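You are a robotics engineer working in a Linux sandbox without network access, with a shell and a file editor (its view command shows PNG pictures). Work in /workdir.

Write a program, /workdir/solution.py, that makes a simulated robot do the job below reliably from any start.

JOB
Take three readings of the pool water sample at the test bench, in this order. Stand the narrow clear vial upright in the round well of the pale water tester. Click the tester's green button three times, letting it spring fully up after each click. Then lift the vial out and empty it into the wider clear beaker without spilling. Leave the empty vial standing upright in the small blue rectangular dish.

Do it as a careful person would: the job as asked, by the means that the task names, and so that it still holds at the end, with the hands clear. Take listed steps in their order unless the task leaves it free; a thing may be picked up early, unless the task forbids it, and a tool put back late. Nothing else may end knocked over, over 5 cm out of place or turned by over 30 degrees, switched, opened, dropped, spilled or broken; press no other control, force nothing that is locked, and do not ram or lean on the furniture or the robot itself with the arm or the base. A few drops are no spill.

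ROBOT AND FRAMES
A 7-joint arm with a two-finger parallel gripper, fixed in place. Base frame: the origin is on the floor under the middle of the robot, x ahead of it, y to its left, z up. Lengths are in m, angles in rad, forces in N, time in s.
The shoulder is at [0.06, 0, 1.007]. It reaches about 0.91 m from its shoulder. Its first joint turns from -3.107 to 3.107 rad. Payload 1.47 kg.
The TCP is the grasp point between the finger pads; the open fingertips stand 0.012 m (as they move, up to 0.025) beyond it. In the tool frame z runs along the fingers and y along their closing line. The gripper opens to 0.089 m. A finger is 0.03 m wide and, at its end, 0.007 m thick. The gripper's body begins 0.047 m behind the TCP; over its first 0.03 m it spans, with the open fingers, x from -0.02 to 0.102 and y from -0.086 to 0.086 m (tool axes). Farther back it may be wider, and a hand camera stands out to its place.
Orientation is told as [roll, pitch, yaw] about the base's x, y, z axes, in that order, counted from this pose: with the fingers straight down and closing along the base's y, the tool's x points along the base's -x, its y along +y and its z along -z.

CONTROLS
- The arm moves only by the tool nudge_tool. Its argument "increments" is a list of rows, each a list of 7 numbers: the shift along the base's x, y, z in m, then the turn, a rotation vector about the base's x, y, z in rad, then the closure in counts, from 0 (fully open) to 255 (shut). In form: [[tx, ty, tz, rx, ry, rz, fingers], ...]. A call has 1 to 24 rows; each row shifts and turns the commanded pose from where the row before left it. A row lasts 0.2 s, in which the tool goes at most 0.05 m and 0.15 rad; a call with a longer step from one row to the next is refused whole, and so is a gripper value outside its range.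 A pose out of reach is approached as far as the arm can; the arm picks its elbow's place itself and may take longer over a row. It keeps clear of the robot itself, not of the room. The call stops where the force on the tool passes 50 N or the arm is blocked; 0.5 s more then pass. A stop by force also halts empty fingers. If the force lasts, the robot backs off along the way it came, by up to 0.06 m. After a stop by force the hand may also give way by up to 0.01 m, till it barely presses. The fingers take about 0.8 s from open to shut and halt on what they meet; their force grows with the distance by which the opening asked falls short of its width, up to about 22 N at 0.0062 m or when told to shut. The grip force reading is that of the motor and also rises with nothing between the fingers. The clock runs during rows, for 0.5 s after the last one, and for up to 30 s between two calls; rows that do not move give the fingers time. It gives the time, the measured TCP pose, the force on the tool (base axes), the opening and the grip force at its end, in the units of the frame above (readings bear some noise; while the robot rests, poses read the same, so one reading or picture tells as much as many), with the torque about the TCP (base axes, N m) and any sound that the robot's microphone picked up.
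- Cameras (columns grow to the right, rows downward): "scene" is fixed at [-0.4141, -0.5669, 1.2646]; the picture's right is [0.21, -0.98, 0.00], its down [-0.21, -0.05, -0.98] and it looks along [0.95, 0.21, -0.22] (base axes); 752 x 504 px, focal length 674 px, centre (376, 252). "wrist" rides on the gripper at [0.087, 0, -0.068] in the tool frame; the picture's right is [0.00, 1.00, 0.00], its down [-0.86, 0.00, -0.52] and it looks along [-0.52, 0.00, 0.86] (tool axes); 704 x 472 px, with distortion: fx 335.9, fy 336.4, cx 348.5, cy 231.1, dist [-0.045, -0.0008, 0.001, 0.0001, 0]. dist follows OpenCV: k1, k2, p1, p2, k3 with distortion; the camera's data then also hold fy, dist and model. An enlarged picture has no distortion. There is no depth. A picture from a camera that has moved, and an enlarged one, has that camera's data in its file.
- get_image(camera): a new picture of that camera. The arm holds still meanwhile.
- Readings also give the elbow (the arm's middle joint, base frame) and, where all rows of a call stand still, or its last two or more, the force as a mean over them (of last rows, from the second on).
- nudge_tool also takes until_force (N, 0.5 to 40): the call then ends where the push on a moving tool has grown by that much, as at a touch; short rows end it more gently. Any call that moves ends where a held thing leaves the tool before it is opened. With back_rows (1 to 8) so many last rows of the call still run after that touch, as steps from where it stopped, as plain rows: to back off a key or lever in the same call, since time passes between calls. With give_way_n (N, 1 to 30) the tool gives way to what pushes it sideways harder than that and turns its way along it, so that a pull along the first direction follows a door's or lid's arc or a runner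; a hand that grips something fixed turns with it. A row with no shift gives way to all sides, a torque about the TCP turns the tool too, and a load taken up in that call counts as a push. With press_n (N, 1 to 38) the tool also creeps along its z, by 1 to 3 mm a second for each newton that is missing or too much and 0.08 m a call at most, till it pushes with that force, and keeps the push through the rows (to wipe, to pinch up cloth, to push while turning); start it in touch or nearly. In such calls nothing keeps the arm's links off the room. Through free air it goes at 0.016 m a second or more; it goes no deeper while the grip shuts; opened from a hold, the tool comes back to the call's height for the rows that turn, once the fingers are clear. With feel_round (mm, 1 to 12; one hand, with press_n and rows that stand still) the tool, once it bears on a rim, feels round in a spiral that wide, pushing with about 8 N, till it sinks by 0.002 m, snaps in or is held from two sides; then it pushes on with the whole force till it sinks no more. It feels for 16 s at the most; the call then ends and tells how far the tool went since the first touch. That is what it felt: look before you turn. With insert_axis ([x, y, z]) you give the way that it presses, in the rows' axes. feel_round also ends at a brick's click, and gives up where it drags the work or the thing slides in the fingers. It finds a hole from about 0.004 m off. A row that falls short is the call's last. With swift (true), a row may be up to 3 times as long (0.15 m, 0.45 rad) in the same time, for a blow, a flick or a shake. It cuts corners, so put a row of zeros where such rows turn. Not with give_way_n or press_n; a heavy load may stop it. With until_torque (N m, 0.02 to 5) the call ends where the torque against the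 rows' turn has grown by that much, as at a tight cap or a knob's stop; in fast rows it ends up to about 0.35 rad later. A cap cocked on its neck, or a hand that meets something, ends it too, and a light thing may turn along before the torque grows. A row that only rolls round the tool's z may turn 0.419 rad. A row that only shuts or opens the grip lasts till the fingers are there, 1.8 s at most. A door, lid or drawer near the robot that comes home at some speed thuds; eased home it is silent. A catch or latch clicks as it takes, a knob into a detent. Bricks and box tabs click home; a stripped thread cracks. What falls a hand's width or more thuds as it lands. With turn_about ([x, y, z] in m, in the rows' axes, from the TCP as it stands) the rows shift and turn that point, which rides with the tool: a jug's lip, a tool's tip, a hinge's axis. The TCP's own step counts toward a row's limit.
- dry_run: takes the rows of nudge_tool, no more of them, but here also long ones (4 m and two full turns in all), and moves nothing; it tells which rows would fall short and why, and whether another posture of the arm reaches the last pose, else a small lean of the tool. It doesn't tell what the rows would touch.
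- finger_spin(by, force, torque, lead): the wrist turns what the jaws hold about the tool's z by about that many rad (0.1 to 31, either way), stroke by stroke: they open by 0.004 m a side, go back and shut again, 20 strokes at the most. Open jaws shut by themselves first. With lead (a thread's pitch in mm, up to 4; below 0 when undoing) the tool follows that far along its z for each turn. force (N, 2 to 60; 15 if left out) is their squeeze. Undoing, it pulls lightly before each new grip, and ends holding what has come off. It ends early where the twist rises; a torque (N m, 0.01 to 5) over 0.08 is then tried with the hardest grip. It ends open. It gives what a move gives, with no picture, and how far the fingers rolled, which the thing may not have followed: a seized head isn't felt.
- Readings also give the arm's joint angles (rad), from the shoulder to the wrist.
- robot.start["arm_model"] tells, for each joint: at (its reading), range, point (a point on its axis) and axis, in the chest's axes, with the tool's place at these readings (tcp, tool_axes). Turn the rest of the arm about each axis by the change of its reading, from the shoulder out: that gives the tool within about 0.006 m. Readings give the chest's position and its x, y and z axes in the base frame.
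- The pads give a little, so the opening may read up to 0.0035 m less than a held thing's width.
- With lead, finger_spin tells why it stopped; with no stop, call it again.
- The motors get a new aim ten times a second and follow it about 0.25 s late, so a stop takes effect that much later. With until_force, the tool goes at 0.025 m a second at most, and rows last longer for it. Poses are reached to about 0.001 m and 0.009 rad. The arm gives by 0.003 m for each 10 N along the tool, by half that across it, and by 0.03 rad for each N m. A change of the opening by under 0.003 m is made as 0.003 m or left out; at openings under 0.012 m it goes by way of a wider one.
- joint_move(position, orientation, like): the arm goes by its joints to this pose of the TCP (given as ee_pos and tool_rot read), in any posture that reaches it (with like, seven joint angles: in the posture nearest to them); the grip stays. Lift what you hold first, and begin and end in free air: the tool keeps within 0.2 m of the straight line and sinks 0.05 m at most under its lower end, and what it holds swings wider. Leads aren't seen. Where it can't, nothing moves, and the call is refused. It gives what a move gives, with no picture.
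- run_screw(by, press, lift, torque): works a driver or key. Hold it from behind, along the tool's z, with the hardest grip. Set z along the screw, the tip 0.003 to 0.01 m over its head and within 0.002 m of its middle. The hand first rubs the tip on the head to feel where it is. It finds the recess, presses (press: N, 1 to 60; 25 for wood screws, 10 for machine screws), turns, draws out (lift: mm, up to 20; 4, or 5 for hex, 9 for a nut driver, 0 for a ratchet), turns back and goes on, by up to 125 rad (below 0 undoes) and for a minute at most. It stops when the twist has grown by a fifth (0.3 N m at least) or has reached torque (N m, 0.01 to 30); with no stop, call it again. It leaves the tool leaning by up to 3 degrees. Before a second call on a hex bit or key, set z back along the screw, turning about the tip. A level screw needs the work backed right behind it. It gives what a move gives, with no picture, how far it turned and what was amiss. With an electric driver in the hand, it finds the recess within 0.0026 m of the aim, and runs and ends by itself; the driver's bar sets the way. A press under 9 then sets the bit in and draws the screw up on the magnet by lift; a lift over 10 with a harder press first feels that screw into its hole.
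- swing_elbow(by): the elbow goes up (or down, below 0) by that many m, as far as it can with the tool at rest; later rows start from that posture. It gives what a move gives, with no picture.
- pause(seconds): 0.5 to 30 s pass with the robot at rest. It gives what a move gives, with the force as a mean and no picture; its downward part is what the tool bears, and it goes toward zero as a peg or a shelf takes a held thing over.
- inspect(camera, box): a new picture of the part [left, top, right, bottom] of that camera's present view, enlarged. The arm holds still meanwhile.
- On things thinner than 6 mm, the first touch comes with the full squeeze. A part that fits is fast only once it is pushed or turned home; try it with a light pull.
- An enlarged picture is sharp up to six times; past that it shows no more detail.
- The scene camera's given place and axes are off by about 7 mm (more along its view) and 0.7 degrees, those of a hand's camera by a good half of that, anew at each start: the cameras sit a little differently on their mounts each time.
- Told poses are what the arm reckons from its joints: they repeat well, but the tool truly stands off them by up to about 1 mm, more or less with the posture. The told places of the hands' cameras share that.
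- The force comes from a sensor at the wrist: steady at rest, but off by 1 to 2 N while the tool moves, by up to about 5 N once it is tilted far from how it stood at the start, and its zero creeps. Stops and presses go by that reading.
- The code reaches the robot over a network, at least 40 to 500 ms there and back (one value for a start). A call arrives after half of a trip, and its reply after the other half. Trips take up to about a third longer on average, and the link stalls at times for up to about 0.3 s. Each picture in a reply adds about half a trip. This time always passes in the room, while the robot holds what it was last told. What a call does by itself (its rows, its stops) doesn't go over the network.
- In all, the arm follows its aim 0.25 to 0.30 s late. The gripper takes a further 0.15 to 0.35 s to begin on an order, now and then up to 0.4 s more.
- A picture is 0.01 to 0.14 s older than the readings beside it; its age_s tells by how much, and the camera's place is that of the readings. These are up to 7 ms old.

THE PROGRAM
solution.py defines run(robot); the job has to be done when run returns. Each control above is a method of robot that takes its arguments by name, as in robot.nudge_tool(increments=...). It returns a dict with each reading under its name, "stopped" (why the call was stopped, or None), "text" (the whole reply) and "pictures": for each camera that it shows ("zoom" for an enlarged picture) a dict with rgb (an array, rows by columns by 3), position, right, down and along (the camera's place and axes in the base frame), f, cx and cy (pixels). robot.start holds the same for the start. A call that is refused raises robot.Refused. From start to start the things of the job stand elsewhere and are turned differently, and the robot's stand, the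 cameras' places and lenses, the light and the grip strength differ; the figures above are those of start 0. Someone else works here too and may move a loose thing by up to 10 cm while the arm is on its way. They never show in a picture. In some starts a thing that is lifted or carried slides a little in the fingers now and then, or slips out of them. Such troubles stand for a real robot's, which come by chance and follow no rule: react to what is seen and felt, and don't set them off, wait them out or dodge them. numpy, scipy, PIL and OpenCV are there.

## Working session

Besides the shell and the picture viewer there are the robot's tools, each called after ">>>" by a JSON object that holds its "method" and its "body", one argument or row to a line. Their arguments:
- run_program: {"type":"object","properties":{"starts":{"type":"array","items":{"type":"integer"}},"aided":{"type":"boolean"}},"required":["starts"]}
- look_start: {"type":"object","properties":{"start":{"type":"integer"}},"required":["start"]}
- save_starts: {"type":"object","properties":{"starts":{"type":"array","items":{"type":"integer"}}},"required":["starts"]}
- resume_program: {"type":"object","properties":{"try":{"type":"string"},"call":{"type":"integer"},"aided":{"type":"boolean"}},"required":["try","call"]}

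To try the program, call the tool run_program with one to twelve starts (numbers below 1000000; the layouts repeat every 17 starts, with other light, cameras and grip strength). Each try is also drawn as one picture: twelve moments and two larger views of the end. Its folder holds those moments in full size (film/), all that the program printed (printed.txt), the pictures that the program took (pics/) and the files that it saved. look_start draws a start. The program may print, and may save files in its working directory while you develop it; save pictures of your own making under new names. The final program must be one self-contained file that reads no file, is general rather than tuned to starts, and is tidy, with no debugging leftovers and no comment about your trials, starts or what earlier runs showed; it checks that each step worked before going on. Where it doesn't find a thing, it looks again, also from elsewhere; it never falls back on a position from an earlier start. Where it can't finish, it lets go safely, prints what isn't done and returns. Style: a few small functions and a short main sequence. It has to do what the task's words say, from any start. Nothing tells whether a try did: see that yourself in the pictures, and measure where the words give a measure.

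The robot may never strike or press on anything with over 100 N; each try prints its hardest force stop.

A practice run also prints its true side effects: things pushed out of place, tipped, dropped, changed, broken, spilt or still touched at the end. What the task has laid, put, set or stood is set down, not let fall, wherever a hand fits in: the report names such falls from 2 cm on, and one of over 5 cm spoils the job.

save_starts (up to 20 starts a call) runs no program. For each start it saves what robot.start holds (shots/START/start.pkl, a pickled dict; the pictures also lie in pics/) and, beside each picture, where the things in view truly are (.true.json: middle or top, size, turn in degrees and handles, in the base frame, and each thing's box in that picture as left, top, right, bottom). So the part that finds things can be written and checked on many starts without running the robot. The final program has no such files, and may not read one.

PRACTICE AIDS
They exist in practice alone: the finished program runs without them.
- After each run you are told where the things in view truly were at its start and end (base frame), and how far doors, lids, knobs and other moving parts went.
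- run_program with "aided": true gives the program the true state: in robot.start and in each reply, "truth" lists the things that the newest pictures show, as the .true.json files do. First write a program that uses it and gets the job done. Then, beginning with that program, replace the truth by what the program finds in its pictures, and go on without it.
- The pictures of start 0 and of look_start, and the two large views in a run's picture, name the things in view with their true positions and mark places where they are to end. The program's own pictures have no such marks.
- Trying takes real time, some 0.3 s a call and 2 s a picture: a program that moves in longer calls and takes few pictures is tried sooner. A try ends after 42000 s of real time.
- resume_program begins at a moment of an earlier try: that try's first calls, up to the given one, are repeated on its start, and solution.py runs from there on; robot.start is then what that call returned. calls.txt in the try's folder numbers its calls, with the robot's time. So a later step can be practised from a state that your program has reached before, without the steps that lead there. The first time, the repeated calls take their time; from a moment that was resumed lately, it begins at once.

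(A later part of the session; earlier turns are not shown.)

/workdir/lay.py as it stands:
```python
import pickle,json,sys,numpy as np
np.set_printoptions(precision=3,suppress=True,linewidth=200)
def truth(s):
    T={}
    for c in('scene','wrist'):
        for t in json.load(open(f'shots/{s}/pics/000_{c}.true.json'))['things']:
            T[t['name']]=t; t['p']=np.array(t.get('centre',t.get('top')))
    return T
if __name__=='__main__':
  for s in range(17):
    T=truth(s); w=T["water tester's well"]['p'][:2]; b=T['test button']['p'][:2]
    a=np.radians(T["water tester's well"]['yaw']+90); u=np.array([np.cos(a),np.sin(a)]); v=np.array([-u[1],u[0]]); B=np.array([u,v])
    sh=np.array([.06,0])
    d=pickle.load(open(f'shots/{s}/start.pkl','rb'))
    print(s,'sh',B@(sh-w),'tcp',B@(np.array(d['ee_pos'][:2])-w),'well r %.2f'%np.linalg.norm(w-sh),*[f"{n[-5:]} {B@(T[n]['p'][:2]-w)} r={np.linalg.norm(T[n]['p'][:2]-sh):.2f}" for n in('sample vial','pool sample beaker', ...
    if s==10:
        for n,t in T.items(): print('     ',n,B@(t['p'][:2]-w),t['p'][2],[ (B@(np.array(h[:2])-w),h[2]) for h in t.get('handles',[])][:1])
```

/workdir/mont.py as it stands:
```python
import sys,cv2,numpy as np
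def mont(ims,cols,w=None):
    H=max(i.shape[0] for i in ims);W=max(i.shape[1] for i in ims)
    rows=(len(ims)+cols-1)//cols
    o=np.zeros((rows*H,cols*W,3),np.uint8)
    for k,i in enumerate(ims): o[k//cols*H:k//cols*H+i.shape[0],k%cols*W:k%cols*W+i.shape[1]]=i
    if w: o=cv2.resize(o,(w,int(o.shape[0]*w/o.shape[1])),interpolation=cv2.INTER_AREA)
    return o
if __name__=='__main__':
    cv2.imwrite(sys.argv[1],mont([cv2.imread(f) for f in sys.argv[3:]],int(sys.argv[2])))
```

>>> {"method": "run_program", "body": {
  "starts": [0],
  "aided": true
}}

```text
start 0: the program ran to its end; ended at 9 s after 10 calls; force stops 0; side effects: none; picture: runs/002_start0/film.png
truly, at the start (base frame, m): sample vial middle [0.451, -0.745, 0.923], turned 180.0 degrees; water tester's well top [0.42, -0.595, 0.895], turned 180.0 degrees; test button middle [0.42, -0.485, 0.925], slid to -0.0 (shut 0.0, open 0.004); pool sample beaker middle [0.564, -0.693, 0.925], turned 118.0 degrees; reagent dish middle [0.322, -0.331, 0.885], turned -69.0 degrees
truly, at the end (base frame, m): sample vial middle [0.451, -0.745, 0.923], turned 180.0 degrees; water tester's well top [0.42, -0.595, 0.895], turned 180.0 degrees; test button middle [0.42, -0.485, 0.925], slid to -0.0 (shut 0.0, open 0.004); pool sample beaker middle [0.564, -0.693, 0.925], turned 118.0 degrees; reagent dish middle [0.322, -0.331, 0.885], turned -69.0 degrees; unions drawer middle [0.58, -0.797, 1.264], slid to 0.0 (shut 0.0, open 0.121); golf trolley battery middle [0.06, -0.735, 0.945], turned 180.0 degrees; caps drawer middle [0.58, -0.797, 1.364], slid to 0.0 (shut 0.0, open 0.121)
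truly, parts that move: test button slides from 0 (shut) to 4 (open) mm: -0 at the start, -0 to -0 on the way, -0 at the end; reagent drawer slides from 0 (shut) to 361 (open) mm: 0 at the start, 0 to 0 on the way, 0 at the end; unions drawer slides from 0 (shut) to 121 (open) mm: 0 at the start, 0 to 0 on the way, 0 at the end; caps drawer slides from 0 (shut) to 121 (open) mm: 0 at the start, 0 to 0 on the way, 0 at the end
 {'name': 'golf trolley battery', 'centre': [0.06, -0.735, 0.945], 'size': [0.15, 0.11, 0.129], 'yaw': 180.0, 'tilt': 0, 'foot_top_z': [0.88, 1.009], 'handles': [[0.06, -0.735, 1.0]]}, {'name': 'caps drawer', 'centre': [0.58, -0.797, 1.364], 'handles': [[0.58, -0.707, 1.362]], 'moves': 'slides', 'axis': [0.0, 1.0, 0.0], 'now': 0.0, 'shut_open': [0.0, 0.121]}]
--- insp
2.33 times; it has an f, cx and cy of its own
['stopped', 'text', '2.33 times; it has an f, cx and cy of its own', 'truth', 'pictures'] ['zoom']
{'position': array([ 0.3769, -0.5284,  1.2245]), 'right': array([-0.8559, -0.5171, -0.0012]), 'down': array([-0.5162,  0.8545, -0.0585]), 'along': array([ 0.0314, -0.0495, -0.9982]), 'f': 781.8, 'cx': 348.3, 'cy': 429.3, 'age_s': 0.045, 'rgb': (474, 704, 3)}
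--- insp
3.36 times; it has an f, cx and cy of its own
['stopped', 'text', '3.36 times; it has an f, cx and cy of its own', 'truth', 'pictures'] ['zoom']
{'position': array([-0.4141, -0.5669,  1.2646]), 'right': array([ 0.2103, -0.9776,  0.    ]), 'down': array([-0.2102, -0.0452, -0.9766]), 'along': array([ 0.9548,  0.2054, -0.2151]), 'f': 2265.6, 'cx': -494.2, 'cy': -127.7, 'age_s': 0.029, 'rgb': (504, 752, 3)}
--- close
time_s: 7.5
ee_pos: [0.3598, -0.5005, 1.1201]
tool_rot: [-0.004, 0.604, 2.112]
force: [0.4, 0.4, 0.1]
mean force: [0.42, 0.26, -0.12]
ft_torque: [-0.04, 0.09, -0.03]
opening: 0.0
grip_force: 18.8
joint angles: [-0.653, -0.08, -0.367, 1.934, -0.044, 0.681, 0.028]
elbow: [0.069, -0.03, 1.303]
joints allow a turn about the tool's z of: [2.967, -3.142]
chest position: [0.0001, -0.0001, 1.0071]
chest axes: [[1.0, 0.0, 0.0], [0.0, 1.0, 0.0], [0.0, 0.0, 1.0]]
['stopped', 'text', 'time_s', 'ee_pos', 'tool_rot', 'force', 'mean force', 'ft_torque', 'opening', 'grip_force', 'joint angles', 'elbow', "joints allow a turn about the tool's z of", 'chest position', 'chest axes', 'truth', 'pictures'] []
--- pause
time_s: 8.5
ee_pos: [0.3598, -0.5005, 1.1201]
tool_rot: [-0.004, 0.604, 2.112]
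force: [0.3, 0.3, -0.1]
mean force: [0.43, 0.25, -0.13]
ft_torque: [-0.04, 0.07, -0.03]
opening: 0.0
grip_force: 17.8
joint angles: [-0.653, -0.08, -0.367, 1.934, -0.044, 0.681, 0.028]
elbow: [0.069, -0.03, 1.303]
chest position: [0.0001, -0.0001, 1.0071]
chest axes: [[1.0, 0.0, 0.0], [0.0, 1.0, 0.0], [0.0, 0.0, 1.0]]
['stopped', 'text', 'time_s', 'ee_pos', 'tool_rot', 'force', 'mean force', 'ft_torque', 'opening', 'grip_force', 'joint angles', 'elbow', 'chest position', 'chest axes', 'truth', 'pictures'] []
```

```bash
cd /workdir; ls -R runs/002_start0; cut -c1-420 runs/002_start0/printed.txt | sed -n 2,48p; cat runs/002_start0/calls.txt | cut -c1-150
```

```text
runs/002_start0:
calls.txt
film
film.png
out.pkl
pics
printed.txt
solution.py

runs/002_start0/film:
00_0s.png
01_0s.png
02_0s.png
03_5s.png
04_5s.png
05_5s.png
06_5s.png
07_5s.png
08_5s.png
09_9s.png
10_9s.png
11_9s.png

runs/002_start0/pics:
000_scene.json
000_scene.png
000_wrist.json
000_wrist.png
006_wrist.json
006_wrist.png
007_zoom.json
007_zoom.png
008_zoom.json
008_zoom.png
009_zoom.json
009_zoom.png
['Refused', 'start']
--- dry
would fall short: row 3 (row 3: the arm is stretched; short by 0.499 m and 0.0 rad; no clear posture reaches the last pose from here)
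['stopped', 'text', 'would fall short', 'truth', 'pictures'] []
{'stopped': None, 'would fall short': 'row 3 (row 3: the arm is stretched; short by 0.499 m and 0.0 rad; no clear posture reaches the last pose from here)', 'truth': [{'name': 'sample vial', 'centre': [0.451, -0.745, 0.923], 'size': [0.041, 0.04, 0.085], 'yaw': 180.0, 'tilt': 0, 'foot_top_z': [0.88, 0.965]}, {'name': "water tester's well", 'top': [0.42, -0.595, 0.895], 'size': [0.048, 0.048], 'yaw': 180.0}, {'name': 
--- dry
every row is in reach
['stopped', 'text', 'every row is in reach', 'truth', 'pictures'] []
{'stopped': None, 'every row is in reach': '', 'truth': [{'name': 'sample vial', 'centre': [0.451, -0.745, 0.923], 'size': [0.041, 0.04, 0.085], 'yaw': 180.0, 'tilt': 0, 'foot_top_z': [0.88, 0.965]}, {'name': "water tester's well", 'top': [0.42, -0.595, 0.895], 'size': [0.048, 0.048], 'yaw': 180.0}, {'name': 'test button', 'centre': [0.42, -0.485, 0.925], 'handles': [[0.42, -0.485, 0.929]], 'moves': 'slides', 'axis':
--- nudge
time_s: 1.3
ee_pos: [0.2994, -0.2514, 1.2282]
tool_rot: [-0.002, -0.005, -0.297]
force: [0.2, -0.1, 0.0]
ft_torque: [0.01, 0.04, 0.0]
opening: 0.0888
grip_force: 0.1
joint angles: [-0.319, -0.326, -0.351, 1.578, -0.115, 1.862, 2.752]
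elbow: [0.01, -0.0021, 1.3]
joints allow a turn about the tool's z of: [0.349, -6.283]
chest position: [0.0001, -0.0001, 1.0071]
chest axes: [[1.0, 0.0, 0.0], [0.0, 1.0, 0.0], [0.0, 0.0, 1.0]]
['stopped', 'text', 'time_s', 'ee_pos', 'tool_rot', 'force', 'ft_torque', 'opening', 'grip_force', 'joint angles', 'elbow', "joints allow a turn about the tool's z of", 'chest position', 'chest axes', 'truth', 'pictures'] []
--- jm
time_s: 5.1
ee_pos: [0.3597, -0.5006, 1.1198]
tool_rot: [-0.002, 0.602, 2.112]
force: [0.4, 0.1, -0.1]
ft_torque: [-0.01, 0.07, -0.03]
opening: 0.0888
grip_force: 0.0
joint angles: [-0.653, -0.08, -0.367, 1.934, -0.044, 0.681, 0.026]
elbow: [0.069, -0.03, 1.303]
chest position: [0.0001, -0.0001, 1.0071]
chest axes: [[1.0, 0.0, 0.0], [0.0, 1.0, 0.0], [0.0, 0.0, 1.0]]
['stopped', 'text', 'time_s', 'ee_pos', 'tool_rot', 'force', 'ft_torque', 'opening', 'grip_force', 'joint angles', 'elbow', 'chest position', 'chest axes', 'truth', 'pictures'] []
--- img
taken
['stopped', 'text', 'taken', 'truth', 'pictures'] ['wrist']
[{'name': 'sample vial', 'centre': [0.451, -0.745, 0.923], 'size': [0.041, 0.04, 0.085], 'yaw': 180.0, 'tilt': 0, 'foot_top_z': [0.88, 0.965]}, {'name': "water tester's well", 'top': [0.42, -0.595, 0.895], 'size': [0.048, 0.048], 'yaw': 180.0}, {'name': 'test button', 'centre': [0.42, -0.485, 0.925], 'handles': [[0.42, -0.485, 0.929]], 'moves': 'slides', 'axis': [0.0, 0.0, -1.0], 'now': -0.0, 'shut_open': [0.0, 0.004
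--- insp
2.33 times; it has an f, cx and cy of its own
['stopped', 'text', '2.33 times; it has an f, cx and cy of its own', 'truth', 'pictures'] ['zoom']
{'position': array([ 0.3769, -0.5284,  1.2245]), 'right': array([-0.8559, -0.5171, -0.0012]), 'down': array([-0.5162,  0.8545, -0.0585]), 'along': array([ 0.0314, -0.0495, -0.9982]), 'f': 781.8, 'cx': 348.3, 'cy': 429.3, 'age_s': 0.045, 'rgb': (474, 704, 3)}
--- insp
3.36 times; it has an f, cx and cy of its own
['stopped', 'text', '3.36 times; it has an f, cx and cy of its own', 'truth', 'pictures'] ['zoom']
1 0.1 s dry_run
2 0.1 s dry_run
3 1.3 s nudge_tool
4 5.1 s joint_move
5 5.2 s get_image
6 5.3 s inspect
7 5.4 s inspect
8 5.5 s inspect
9 7.5 s nudge_tool
10 8.5 s pause
```

```bash
cd /workdir; python mont.py v/a.png 2 runs/002_start0/pics/00[6-9]*.png
```

```text
(no output)
```

View /workdir/v/a.png

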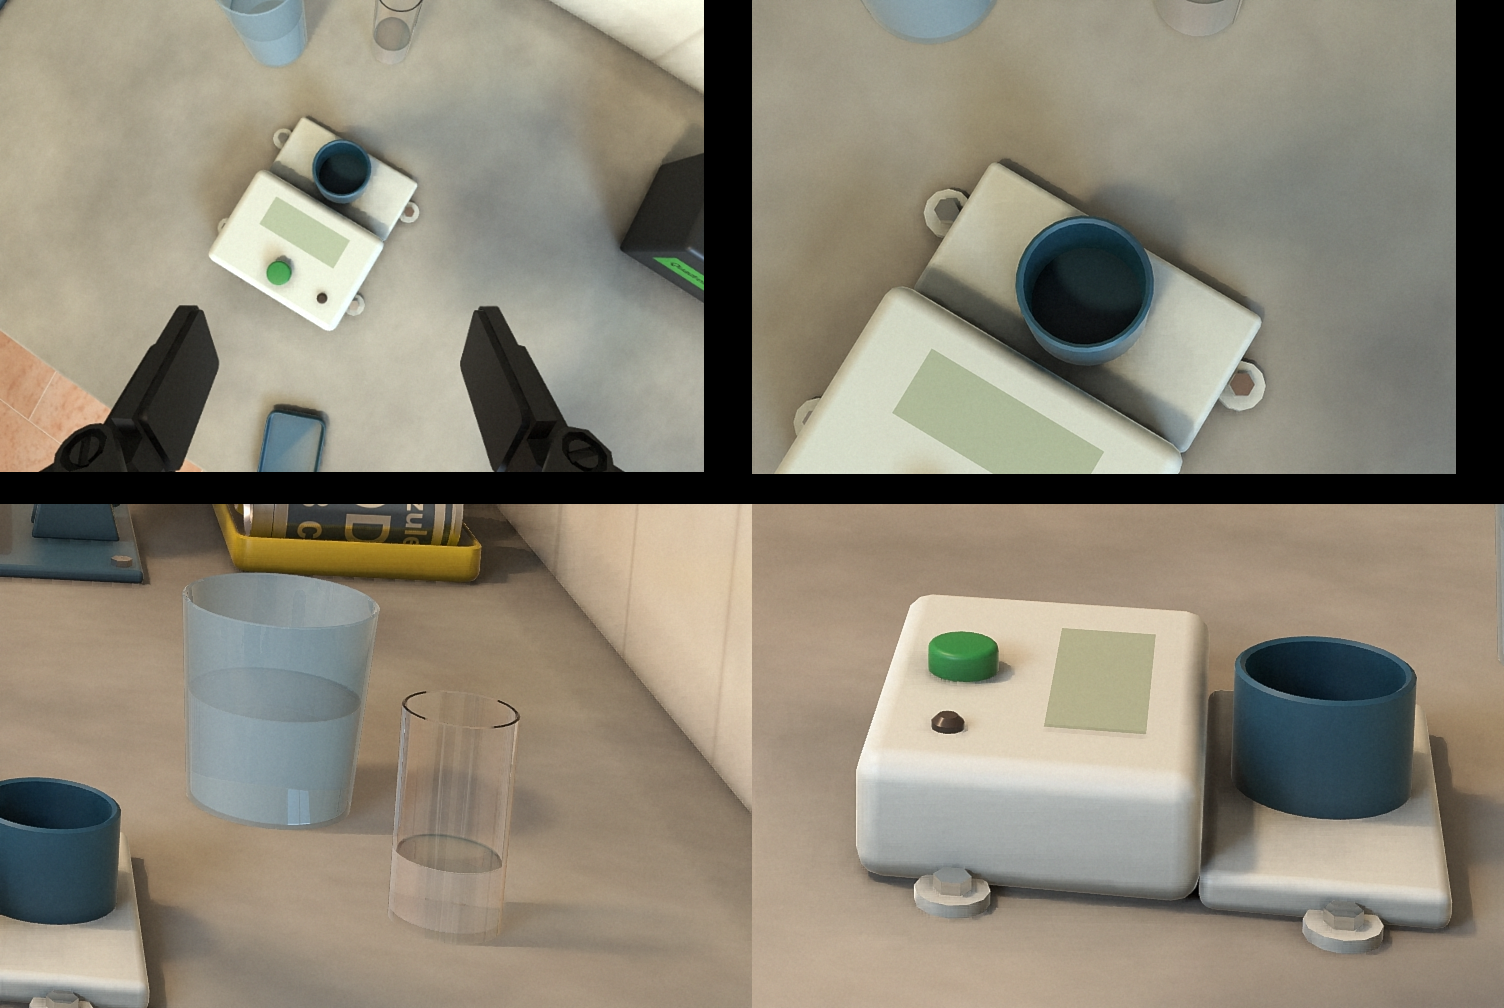

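View /workdir/runs/002_start0/film.png

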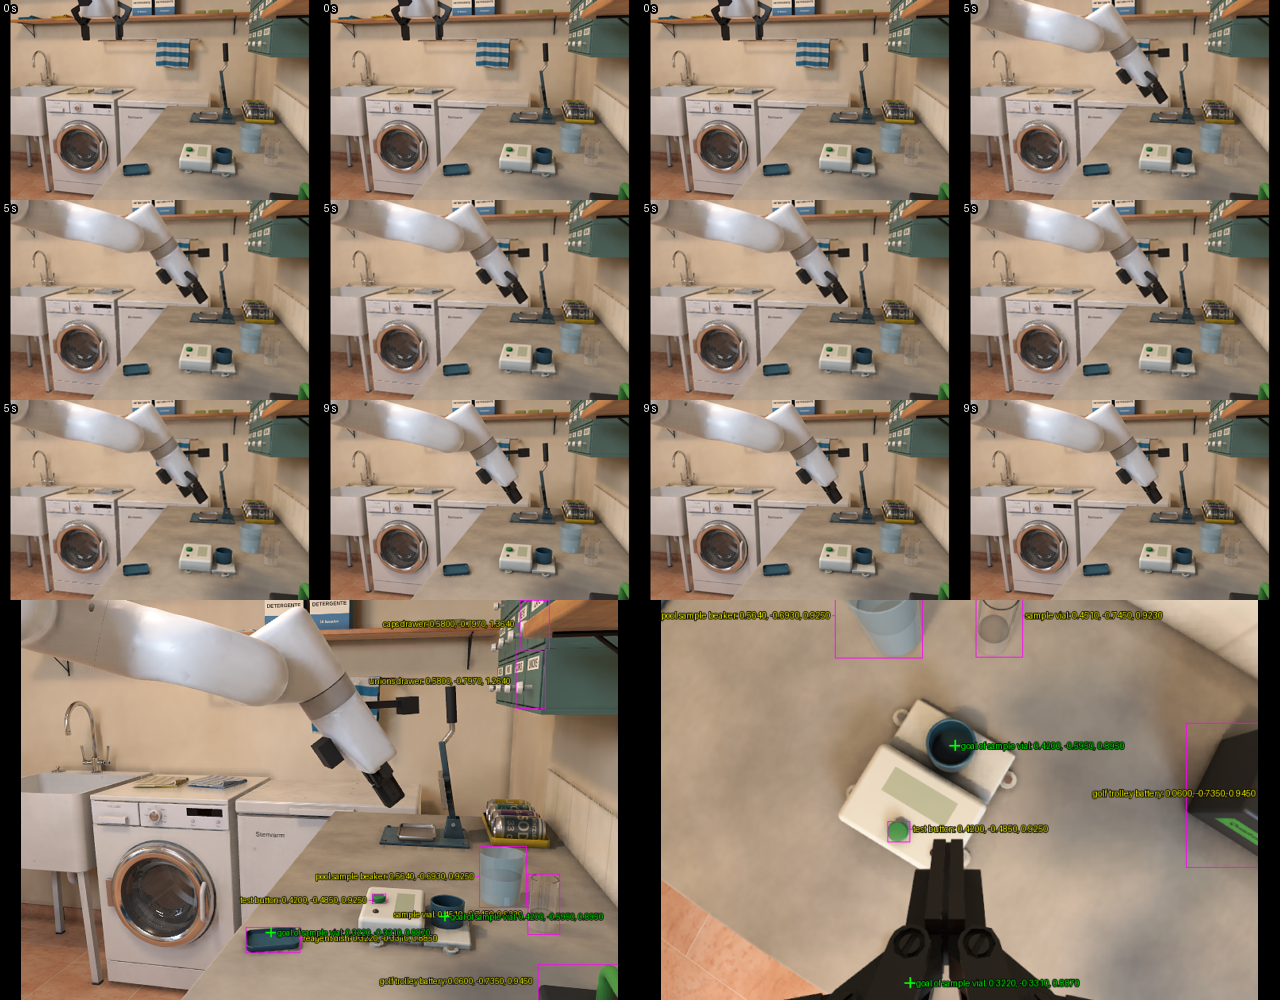

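```bash
cd /workdir; cat > geo.py <<'E'
import pickle,numpy as np,cv2,itertools
from lay import truth
from mont import mont
def frame(s):
    T=truth(s); w=T["water tester's well"]['p'].copy(); w[2]=0
    a=np.radians(T["water tester's well"]['yaw']+90)
    return w,np.array([[np.cos(a),-np.sin(a),0],[np.sin(a),np.cos(a),0],[0,0,1]])
def pic(s,c='scene'): return pickle.load(open(f'shots/{s}/start.pkl','rb'))['pictures'][c]
def ray(p,x,y): return p['along']+p['right']*(x-p['cx'])/p['f']+p['down']*(y-p['cy'])/p['f']
def proj(p,P):
    d=np.asarray(P)-p['position']; z=d@p['along']; x=d@p['right']/z;y=d@p['down']/z
    if p.get('dist') is not None:
        r=x*x+y*y;k=1+p['dist'][0]*r+p['dist'][1]*r*r;x=x*k;y=y*k
    return np.stack([x*p['f']+p['cx'],y*p.get('fy',p['f'])+p['cy']],-1),z
def tri(obs):
    A=np.zeros((3,3));b=np.zeros(3)
    for s,x,y in obs:
        w,B=frame(s);p=pic(s);o=B.T@(p['position']-w);d=B.T@ray(p,x,y);d/=np.linalg.norm(d);M=np.eye(3)-np.outer(d,d);A+=M;b+=M@o
    return np.linalg.solve(A,b)
def hit(s,x,y,ax=2,val=.88,p=None):
    w,B=frame(s);p=p or pic(s);o=B.T@(p['position']-w);d=B.T@ray(p,x,y);return o+d*(val-o[ax])/d[ax]
def drawbox(im,p,lo,hi,w,B,col=(0,255,0)):
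    C=np.array(list(itertools.product(*zip(lo,hi))))
    for i in range(8):
        for j in range(i):
            if bin(i^j).count('1')==1:
                P=np.linspace(C[i],C[j],20)@B.T+w; q,z=proj(p,P); q=q[z>.05]
                if len(q)>1: cv2.polylines(im,[np.round(q).astype(np.int32)],False,col,1,cv2.LINE_AA)
if __name__=='__main__':
    print('cab',tri([(10,468,114),(14,219,127),(13,229,139),(1,527,114)]))
    print('cab back',hit(10,548,106,2,1.21),'cab left',hit(10,248,87,2,1.21))
    print('wall',hit(14,100,358),hit(14,400,255),hit(13,100,340),hit(1,650,350),hit(10,600,337),hit(5,100,370))
    print('front',hit(14,500,420),hit(1,200,345),hit(2,320,350))
    print('shelf far',tri([(14,541,52),(13,486,42),(12,353,82),(3,428,46),(8,336,70)]))
    print('shelf near',hit(10,505,31,2,1.3),'bracket',tri([(10,667,143),(14,246,131),(1,662,152),(13,232,131)]),tri([(14,443,108),(13,393,95),(5,449,61)]))
    print('press base',[hit(10,*q) for q in [(147,289),(183,307),(289,282)]],[hit(2,*q) for q in [(442,249),(552,251)]])
    print('lever top',tri([(10,230,70),(1,474,82),(0,541,109),(3,94,103)]))
    print('plate',hit(10,214,187,1,.59),hit(10,243,198,1,.49),hit(10,250,232,1,.49))
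    print('tray',hit(2,578,246),hit(2,641,245),hit(0,592,310),hit(0,667,312))
    print('charger',hit(5,470,250),hit(5,538,266),hit(5,585,230))
    o=pickle.load(open('runs/002_start0/out.pkl','rb'))
    z=o[1]['pictures']['zoom']; w=o[0]['pictures']['wrist']
    print('body',[hit(0,*q,2,.918,w) for q in [(262,168),(207,256),(334,333),(385,242)]],'btn',hit(0,278,273,2,.929,w),'led',hit(0,322,298,2,.923,w))
    print('disp',[hit(0,*q,2,.92,w) for q in [(275,197),(259,223),(334,267),(350,241)]])
    print('plate',[hit(0,*q,2,.894,w) for q in [(302,116),(418,183)]])
    print('well',[hit(0,*q,2,.93,z) for q in [(264,284),(402,284),(333,215),(333,353),(333,284)]])
E
python geo.py
```

```text
cab [0.126 0.081 1.208]
cab back [0.268 0.063 1.21 ] cab left [0.071 0.622 1.21 ]
wall [0.242 0.231 0.88 ] [ 0.229 -0.498  0.88 ] [0.339 0.181 0.88 ] [ 0.338 -0.061  0.88 ] [ 0.283 -0.055  0.88 ] [0.298 0.146 0.88 ]
front [-0.309  0.032  0.88 ] [-0.321 -0.223  0.88 ] [-0.347  0.043  0.88 ]
shelf far [ 0.085 -0.845  1.322]
shelf near [1.932 1.67  1.3  ] bracket [ 0.294 -0.115  1.178] [ 0.356 -0.858  1.178]
press base [array([-0.187,  0.547,  0.88 ]), array([-0.168,  0.431,  0.88 ]), array([0.03 , 0.425, 0.88 ])] [array([-0.158,  0.44 ,  0.88 ]), array([0.062, 0.444, 0.88 ])]
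lever top [0.002 0.552 1.254]
plate [-0.028  0.59   1.034] [-0.018  0.49   1.031] [-0.009  0.49   0.966]
tray [0.12  0.474 0.88 ] [0.251 0.488 0.88 ] [0.115 0.457 0.88 ] [0.253 0.474 0.88 ]
charger [ 0.101 -0.555  0.88 ] [-0.041 -0.567  0.88 ] [-0.039 -0.801  0.88 ]
body [array([-0.043,  0.065,  0.918]), array([-0.137,  0.065,  0.918]), array([-0.137, -0.07 ,  0.918]), array([-0.043, -0.067,  0.918])] btn [-0.115 -0.     0.929] led [-0.115 -0.044  0.923]
disp [array([-0.06,  0.04,  0.92]), array([-0.087,  0.04 ,  0.92 ]), array([-0.086, -0.039,  0.92 ]), array([-0.058, -0.039,  0.92 ])]
plate [array([0.025, 0.067, 0.894]), array([ 0.026, -0.067,  0.894])]
well [array([-0.021,  0.022,  0.93 ]), array([ 0.006, -0.023,  0.93 ]), array([0.015, 0.014, 0.93 ]), array([-0.03 , -0.014,  0.93 ]), array([-0.007, -0.   ,  0.93 ])]
```

```bash
cd /workdir; cat > solution.py <<'E'
import numpy as np, pickle, time
from scipy.spatial.transform import Rotation as Rot
R0=np.diag([-1.,1,-1]); SH=np.array([.06,0,1.007])
def tool(heading,tilt,roll=0):
    z=np.array([np.sin(tilt)*np.cos(heading),np.sin(tilt)*np.sin(heading),-np.cos(tilt)])
    y=np.array([np.sin(heading),-np.cos(heading),0]); x=np.cross(y,z)
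    return np.c_[x,y,z]@Rot.from_euler('z',roll).as_matrix()
def rpy(R): return Rot.from_matrix(R@R0.T).as_euler('xyz').tolist()
def pose(c):
    az,r,z,dh,t,ro=c; az,dh,t,ro=np.radians([az,dh,t,ro])
    return np.array([.06+r*np.cos(az),r*np.sin(az),z]),tool(az+dh,t,ro)
def run(robot):
    out=[]
    r=robot.joint_move(position=[0.35,-0.40,1.03],orientation=rpy(tool(np.arctan2(.167,.764)-np.pi/2,0)))
    out.append((r,robot.inspect(camera='scene',box=[140,0,620,320])))
    r=robot.joint_move(position=[0.35,-0.40,1.15],orientation=rpy(tool(np.arctan2(.167,.764)-np.pi/2,0)))
    out.append((r,robot.inspect(camera='scene',box=[200,0,550,235])))
    r=robot.joint_move(position=[0.35,-0.40,1.15],orientation=rpy(tool(np.arctan2(.167,.764),0)))
    out.append((r,robot.inspect(camera='scene',box=[200,0,550,235])))
    r=robot.nudge_tool(increments=[[0,0,0,0,0,0,140]]); print(r['opening'])
    out.append((r,robot.inspect(camera='scene',box=[200,0,550,235])))
    r=robot.nudge_tool(increments=[[0,0,0,0,0,0,70]]); print(r['opening'])
    r=robot.nudge_tool(increments=[[0,0,0,0,0,0,0]])
    for p,h,t in [([.42,-.45,1.12],-90,35),([.42,-.6,1.05],-70,40),([.5,-.42,1.15],-70,100),([.15,-.5,1.15],-100,100),([.7,-.35,1.15],-30,70),([.65,-.58,1.1],0,80),([0,-.5,1.15],-110,45)]:
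        try: r=robot.joint_move(position=p,orientation=rpy(tool(np.radians(h),np.radians(t))),like=[np.arctan2(p[1],p[0]-.06),0,0,1.5,0,0,0])
        except robot.Refused as e: print(e); continue
        out.append((r,robot.get_image(camera='wrist')))
    pickle.dump(out,open('out.pkl','wb'))
    c=np.array([-20,.6,1.08,0,50,0.]);p,R=pose(c)
    r=robot.joint_move(position=p.tolist(),orientation=rpy(R),like=[-.35,0,0,1.5,0,0,0]); print(r['joint angles'])
    for n in [[-20,.6,1.08,20,50,0],[-20,.6,1.08,45,50,0],[-20,.6,1.08,90,50,0],[-20,.6,1.08,45,50,0],[-20,.6,1.08,0,50,0],[-10,.72,1.08,0,50,0],[-10,.72,1.08,25,50,0],[-10,.72,1.08,50,50,0],[-10,.72,1.08,0,50,0],[-10,.86,1.05,0,50,0],[-10,.89,1.01,0,65,165],[-10,.8,1.05,0,50,0],[-10,.8,1.05,-30,50,0],[-10,.5,1.05,-30,50,0],[-10,.31,1.05,-70,50,0],[-10,.31,.95,-70,50,0],[-10,.45,.95,0,50,0],[-10,.4,.95,0,50,0],[-10,.5,1.01,0,65,-165],[-10,.5,1.05,0,50,0],[-10,.8,1.05,0,50,0]]:
        n=np.array(n,float); rows=[]
        p=np.array(r['ee_pos']);R=Rot.from_euler('xyz',r['tool_rot']).as_matrix()@R0
        for s in np.linspace(0,1,25)[1:]:
            q,Q=pose(c+(n-c)*s); rows.append([*(q-p),*Rot.from_matrix(Q@R.T).as_rotvec(),0]);p,R=q,Q
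        d=robot.dry_run(increments=rows)['text']
        if 'every' not in d: print(n,d); continue
        t=r['time_s'];r=robot.nudge_tool(increments=rows);c=n
        print(n,r['joint angles'],r['elbow'][2],np.round((r['ee_pos']-p)*1000,1),round(r['time_s']-t,1),r['stopped'])
E
```

```text
(no output)
```

>>> {"method": "run_program", "body": {
  "starts": [0],
  "aided": true
}}

```text
start 0: the program ran to its end; ended at 143 s after 66 calls; force stops 0; side effects: none; picture: runs/003_start0/film.png
truly, at the start (base frame, m): sample vial middle [0.451, -0.745, 0.923], turned 180.0 degrees; water tester's well top [0.42, -0.595, 0.895], turned 180.0 degrees; test button middle [0.42, -0.485, 0.925], slid to -0.0 (shut 0.0, open 0.004); pool sample beaker middle [0.564, -0.693, 0.925], turned 118.0 degrees; reagent dish middle [0.322, -0.331, 0.885], turned -69.0 degrees
truly, at the end (base frame, m): sample vial middle [0.451, -0.745, 0.923], turned 180.0 degrees; water tester's well top [0.42, -0.595, 0.895], turned 180.0 degrees; test button middle [0.42, -0.485, 0.925], slid to -0.0 (shut 0.0, open 0.004); pool sample beaker middle [0.564, -0.693, 0.925], turned 118.0 degrees; reagent dish middle [0.322, -0.331, 0.885], turned -69.0 degrees
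truly, parts that move: test button slides from 0 (shut) to 4 (open) mm: -0 at the start, -0 to -0 on the way, -0 at the end; reagent drawer slides from 0 (shut) to 361 (open) mm: 0 at the start, 0 to 0 on the way, 0 at the end; unions drawer slides from 0 (shut) to 121 (open) mm: 0 at the start, 0 to 0 on the way, 0 at the end; caps drawer slides from 0 (shut) to 121 (open) mm: 0 at the start, 0 to 0 on the way, 0 at the end; corks drawer slides from 0 (shut) to 121 (open) mm: 0 at the start, 0 to 0 on the way, 0 at the end; can press lever turns from 0 (shut) to 80 (open) degrees: -0 at the start, -0 to -0 on the way, -0 at the end; keys drawer slides from 0 (shut) to 121 (open) mm: 0 at the start, 0 to 0 on the way, 0 at the end; pins drawer slides from 0 (shut) to 121 (open) mm: 0 at the start, 0 to 0 on the way, 0 at the end
50.     0.  ] [-0.518, 0.611, -0.257, 1.082, 0.956, 1.806, -1.911] 1.218 [0.3 0.4 0.1] 5.4 None
[-20.     0.6    1.08  45.    50.     0.  ] [-0.262, 0.075, -0.297, 1.888, 0.997, 0.895, -1.532] 1.2951 [ 0.2 -0.5  0. ] 5.4 None
[-20.     0.6    1.08   0.    50.     0.  ] [-0.321, -0.066, -0.028, 2.215, -0.003, 0.126, -0.003] 1.303 [-0.1 -0.2 -0.2] 5.5 None
[-10.     0.72   1.08   0.    50.     0.  ] [-0.213, 0.323, 0.042, 1.724, -0.042, 0.223, 0.031] 1.2679 [ 0.5  0.2 -0.4] 5.4 None
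[-10.     0.72   1.08  25.    50.     0.  ] [-0.724, 0.408, 0.595, 1.621, 0.428, 0.421, -0.848] 1.259 [-0.3  0.9  0.1] 5.4 None
[-10.     0.72   1.08  50.    50.     0.  ] [-0.833, 0.628, 0.717, 1.299, 0.419, 0.874, -1.215] 1.221 [ 0.4 -0.9 -0.1] 5.5 None
[-10.     0.72   1.08   0.    50.     0.  ] [-0.215, 0.318, 0.042, 1.73, -0.028, 0.216, 0.019] 1.269 [-0.3  0.   1. ] 5.5 None
[-10.     0.86   1.05   0.    50.     0.  ] [-0.187, 0.962, 0.03, 0.775, -0.035, 0.538, 0.014] 1.1323 [-1.7  0.4  0.2] 5.5 None
[-10.     0.89   1.01   0.    65.   165.  ] [0.0, 1.155, -0.349, 0.745, 0.773, 0.161, 2.412] 1.0799 [-0.5  0.4  0. ] 5.4 None
[-10.     0.8    1.05   0.    50.     0.  ] [-0.26, 0.637, 0.11, 1.34, -0.143, 0.288, 0.087] 1.211 [ 0.1  0.1 -0.3] 5.4 None
[-10.     0.8    1.05 -30.    50.     0.  ] [0.148, 0.75, -0.396, 1.127, -0.386, 0.611, 0.892] 1.188 [-0.2  1.   0. ] 5.5 None
[-10.     0.5    1.05 -30.    50.     0.  ] [0.534, -0.365, -0.515, 2.379, -1.239, 0.719, 1.527] 1.2971 [0.7 0.6 0.8] 5.4 None
[-10.     0.31   1.05 -70.    50.     0.  ] [0.541, -0.579, -0.072, 2.503, -0.855, 1.576, 2.044] 1.2811 [-0.1  0.8 -0.2] 5.4 None
[-10.     0.31   0.95 -70.    50.     0.  ] [0.534, -0.449, -0.12, 2.677, -0.915, 1.351, 2.253] 1.2938 [-0.1  0.2 -1. ] 5.5 None
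[-10.     0.45   0.95   0.    50.     0.  ] [0.576, -0.429, -0.932, 2.601, -2.047, 0.131, 1.707] 1.2861 [-0.8  0.4 -0.5] 5.4 None
[-10.     0.4    0.95   0.    50.     0.  ] [0.319, -0.613, -0.75, 2.798, -1.915, 0.148, 1.511] 1.2691 [-1.5  1.   0.4] 5.4 None
[ -10.      0.5     1.01    0.     65.   -165.  ] [0.119, -0.262, -0.318, 2.398, -2.962, 0.141, 0.002] 1.3031 [-0.   0.1  0.1] 5.5 None
[-10.     0.5    1.05   0.    50.     0.  ] [-1.412, -0.323, 0.897, 2.166, -2.086, -0.515, 2.114] 1.295 [0.2 0.5 0. ] 5.4 None
[-10.     0.8    1.05   0.    50.     0.  ] would fall short: row 20, 21, 22, 23, 24 (row 20: joint 1 at its end (1 is at the shoulder); short by 0.012 m and 0.0 rad; another posture of the arm reaches the last pose)
```

```bash
cd /workdir; head -8 runs/003_start0/printed.txt; cat > t1.py <<'E'
from geo import *
from scipy.spatial.transform import Rotation as Rot
o=pickle.load(open('runs/003_start0/out.pkl','rb'))
R0=np.diag([-1.,1,-1]); ims=[]
for k,(r,i) in enumerate(o[:4]):
    p=i['pictures']['zoom'];R=Rot.from_euler('xyz',r['tool_rot']).as_matrix()@R0
    a,b=np.meshgrid(np.arange(-.12,.12,.0005),np.arange(-.36,.05,.0005))
    P=np.array(r['ee_pos'])+a[...,None]*R[:,0 if k<2 else 1]+b[...,None]*R[:,2]
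    q,_=proj(p,P);im=cv2.remap(p['rgb'][...,::-1],q[...,0].astype('f'),q[...,1].astype('f'),cv2.INTER_CUBIC)
    g=im.copy()
    for x in range(0,480,40): cv2.line(g,(x,0),(x,900),(0,255,0) if x!=240 else (0,0,255))
    for y in range(0,820,40): cv2.line(g,(0,y),(500,y),(0,255,0) if y!=720 else (0,0,255)); cv2.putText(im,'%d'%(y/2-360),(0,y),0,.4,(255,255,255))
    ims.append(cv2.addWeighted(im,.7,g,.3,0))
cv2.imwrite('v/a.png',mont(ims,4))
cv2.imwrite('v/b.png',mont([i['pictures']['wrist']['rgb'][...,::-1] for r,i in o[5:]],3))
E
python t1.py
```

```text
0.0403
0.0644
[-0.312, -0.068, -0.037, 2.217, -0.021, 0.12, 0.014]
[-20.     0.6    1.08  20.    50.     0.  ] [-0.152, -0.047, -0.222, 2.103, 0.857, 0.368, -1.07] 1.302 [-0.4 -1.3 -0.3] 5.4 None
[-20.     0.6    1.08  45.    50.     0.  ] [-0.239, 0.07, -0.316, 1.895, 0.997, 0.883, -1.531] 1.296 [-0.5 -0.5  0.3] 5.5 None
[-20.     0.6    1.08  90.    50.     0.  ] [-0.518, 0.611, -0.257, 1.082, 0.956, 1.806, -1.911] 1.218 [0.3 0.4 0.1] 5.4 None
[-20.     0.6    1.08  45.    50.     0.  ] [-0.262, 0.075, -0.297, 1.888, 0.997, 0.895, -1.532] 1.2951 [ 0.2 -0.5  0. ] 5.4 None
[-20.     0.6    1.08   0.    50.     0.  ] [-0.321, -0.066, -0.028, 2.215, -0.003, 0.126, -0.003] 1.303 [-0.1 -0.2 -0.2] 5.5 None
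```

View /workdir/v/a.png

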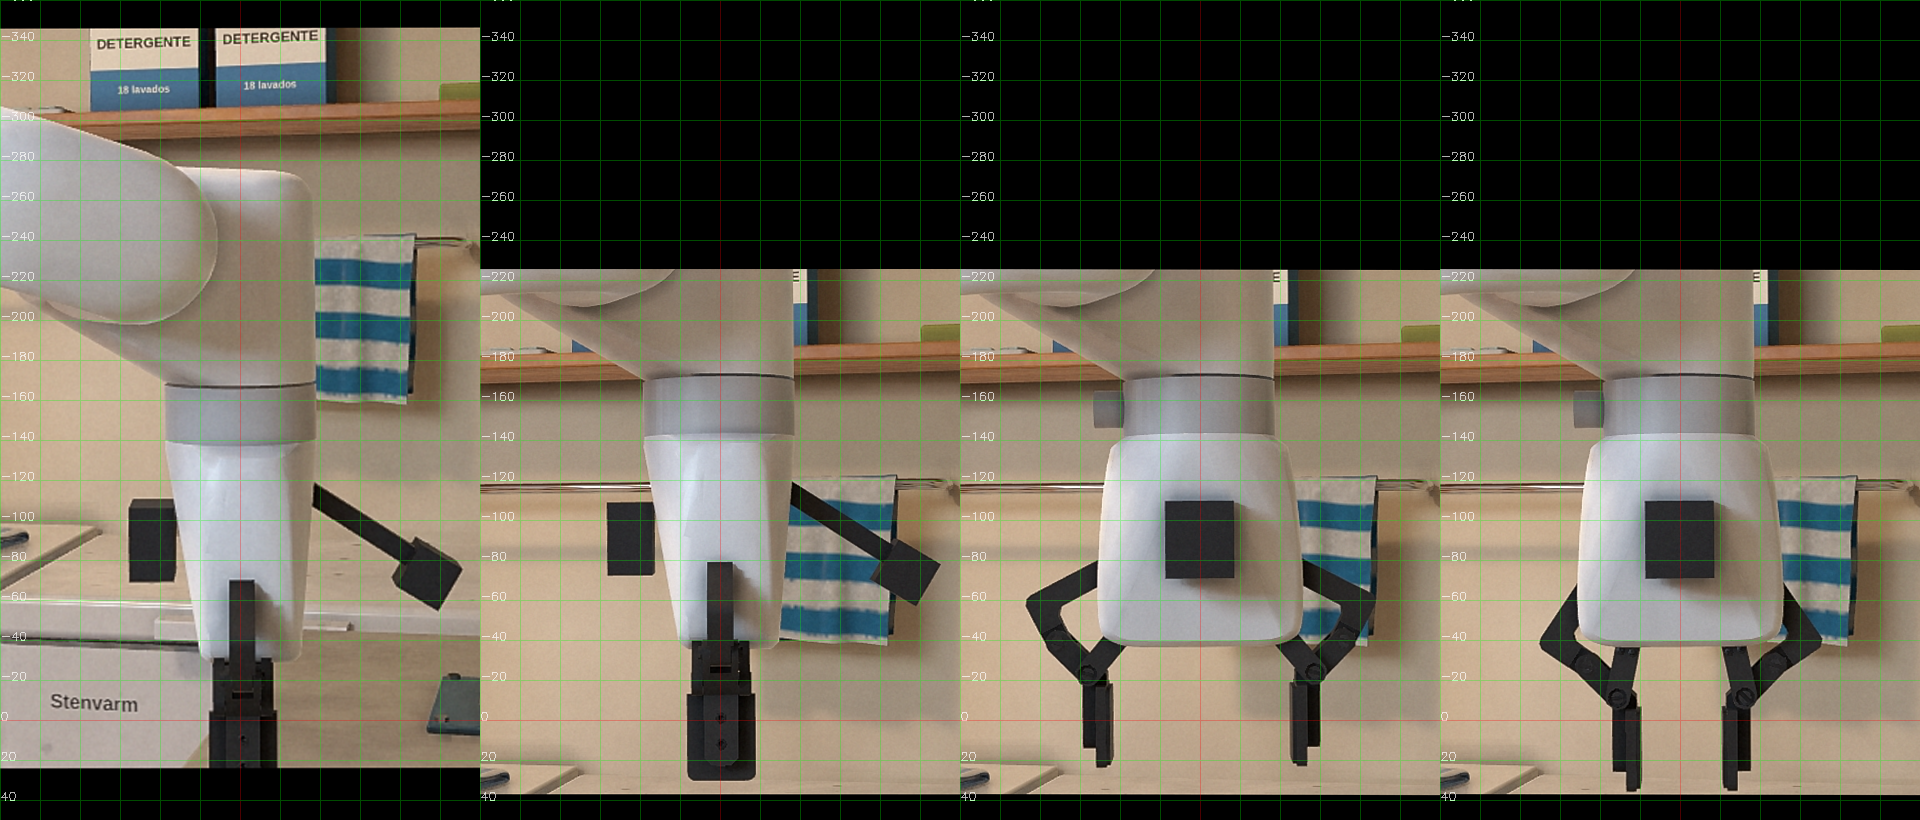

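View /workdir/v/b.png

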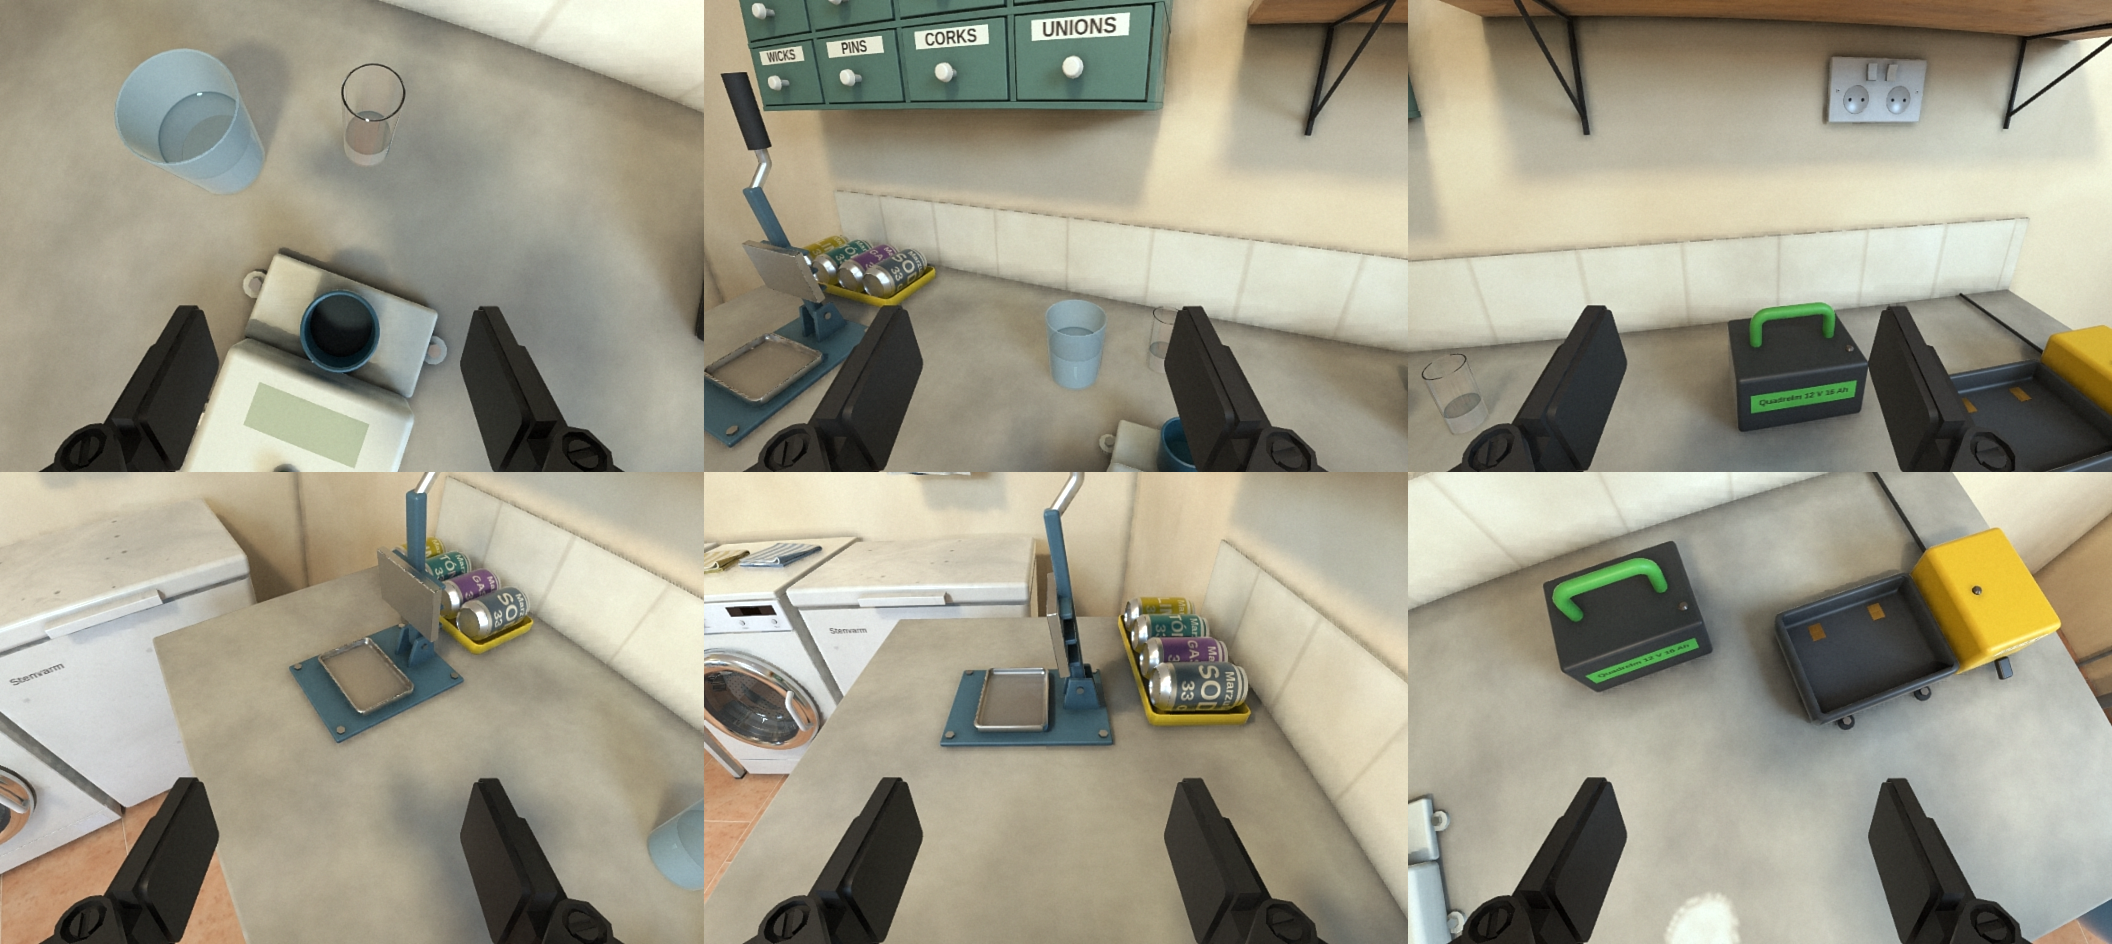

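```bash
cd /workdir; cat > t2.py <<'E'
from geo import *
from scipy.spatial.transform import Rotation as Rot
o=pickle.load(open('runs/003_start0/out.pkl','rb'))
P=[i['pictures']['wrist'] for r,i in o[5:]]
w,B=frame(0)
def ry(X,Y):
    p=P[X//704+3*(Y//472)];x,y=cv2.undistortPoints(np.array([[[X%704,Y%472]]],float),np.array([[p['f'],0,p['cx']],[0,p['fy'],p['cy']],[0,0,1]]),p['dist'])[0,0]
    d=B.T@(p['along']+x*p['right']+y*p['down']);return B.T@(p['position']-w)-B.T@p['down']*.004,d/np.linalg.norm(d)
def H(X,Y,ax=2,v=.88): o,d=ry(X,Y);return o+d*(v-o[ax])/d[ax]
def T(*q):
    A=0;b=0
    for X,Y in q: o,d=ry(X,Y);M=np.eye(3)-np.outer(d,d);A=A+M;b=b+M@o
    return np.linalg.solve(A,b)
print('wall',H(380,0),H(700,112),H(1410,608),H(1800,472),H(1400,808))
print('bracket',T((1308,135),(1587,135)),H(1308,135,0,.295),H(1587,135,0,.295),H(2005,129,0,.295),H(1331,25,0,.295))
print('shelf',H(1248,21,0,.3),H(1484,17,0,.3))
print('cab',H(1162,109,0,.13),H(764,110,0,.13),'knob',H(1072,67,0,.105))
print('press',H(940,746),H(1113,744),H(1099,668),H(960,670),'plate',T((378,548),(743,244)),T((430,585),(802,257)),T((435,642),(820,303)),'lever',T((417,492),(1052,511),(752,188)),H(735,73,1,.54))
print('tray',H(1146,726),H(1250,724),'front',H(706,860),H(870,620),H(1700,940),'end',H(1215,620),H(1960,472))
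print('charger',H(1815,727),H(1960,675),H(1778,612,2,.91),H(1985,648,2,.95),H(1925,550,2,.95),H(2060,625,2,.95))
print('batt',T((1735,379),(1562,663)),T((1866,365),(1711,622)),T((1728,322),(1543,580)), 'label',T((1751,395),(1587,670)),T((1856,399),(1702,655)))
E
python t2.py
```

```text
wall [0.292 0.073 0.88 ] [ 0.294 -0.252  0.88 ] [ 0.292 -0.067  0.88 ] [ 0.31  -0.635  0.88 ] [0.37  0.367 0.88 ]
bracket [ 0.305 -0.116  1.189] [ 0.295 -0.113  1.19 ] [ 0.295 -0.119  1.189] [ 0.295 -0.745  1.191] [ 0.295 -0.111  1.323]
shelf [ 0.3   -0.016  1.33 ] [ 0.3   -0.024  1.325]
cab [0.13  0.073 1.22 ] [0.13  0.718 1.218] knob [0.105 0.163 1.259]
press [-0.158  0.463  0.88 ] [0.061 0.465 0.88 ] [0.061 0.63  0.88 ] [-0.166  0.626  0.88 ] plate [-0.006  0.618  1.038] [0.022 0.535 1.019] [0.    0.485 0.969] lever [-0.013  0.541  1.129] [0.006 0.54  1.263]
tray [0.11  0.497 0.88 ] [0.253 0.5   0.88 ] front [-0.359  0.312  0.88 ] [-0.391  0.805  0.88 ] [-0.203 -0.319  0.88 ] end [0.315 0.797 0.88 ] [ 0.236 -0.861  0.88 ]
charger [-0.04  -0.511  0.88 ] [-0.043 -0.701  0.88 ] [ 0.095 -0.516  0.91 ] [-0.033 -0.689  0.95 ] [ 0.092 -0.685  0.95 ] [-0.037 -0.782  0.95 ]
batt [ 0.1   -0.283  0.95 ] [ 0.096 -0.435  0.944] [ 0.198 -0.284  0.953] label [ 0.093 -0.298  0.932] [ 0.074 -0.415  0.92 ]
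```

>>> {"method": "save_starts", "body": {
  "starts": [17,20,23,27,29,31,34,37,40,44,46,48]
}}

```text
shots/17: start.pkl, pics/000_scene.true.json, pics/000_wrist.true.json
shots/20: start.pkl, pics/000_scene.true.json, pics/000_wrist.true.json
shots/23: start.pkl, pics/000_scene.true.json, pics/000_wrist.true.json
shots/27: start.pkl, pics/000_scene.true.json, pics/000_wrist.true.json
shots/29: start.pkl, pics/000_scene.true.json, pics/000_wrist.true.json
shots/31: start.pkl, pics/000_scene.true.json, pics/000_wrist.true.json
shots/34: start.pkl, pics/000_scene.true.json, pics/000_wrist.true.json
shots/37: start.pkl, pics/000_scene.true.json, pics/000_wrist.true.json
shots/40: start.pkl, pics/000_scene.true.json, pics/000_wrist.true.json
shots/44: start.pkl, pics/000_scene.true.json, pics/000_wrist.true.json
shots/46: start.pkl, pics/000_scene.true.json, pics/000_wrist.true.json
shots/48: start.pkl, pics/000_scene.true.json, pics/000_wrist.true.json
```

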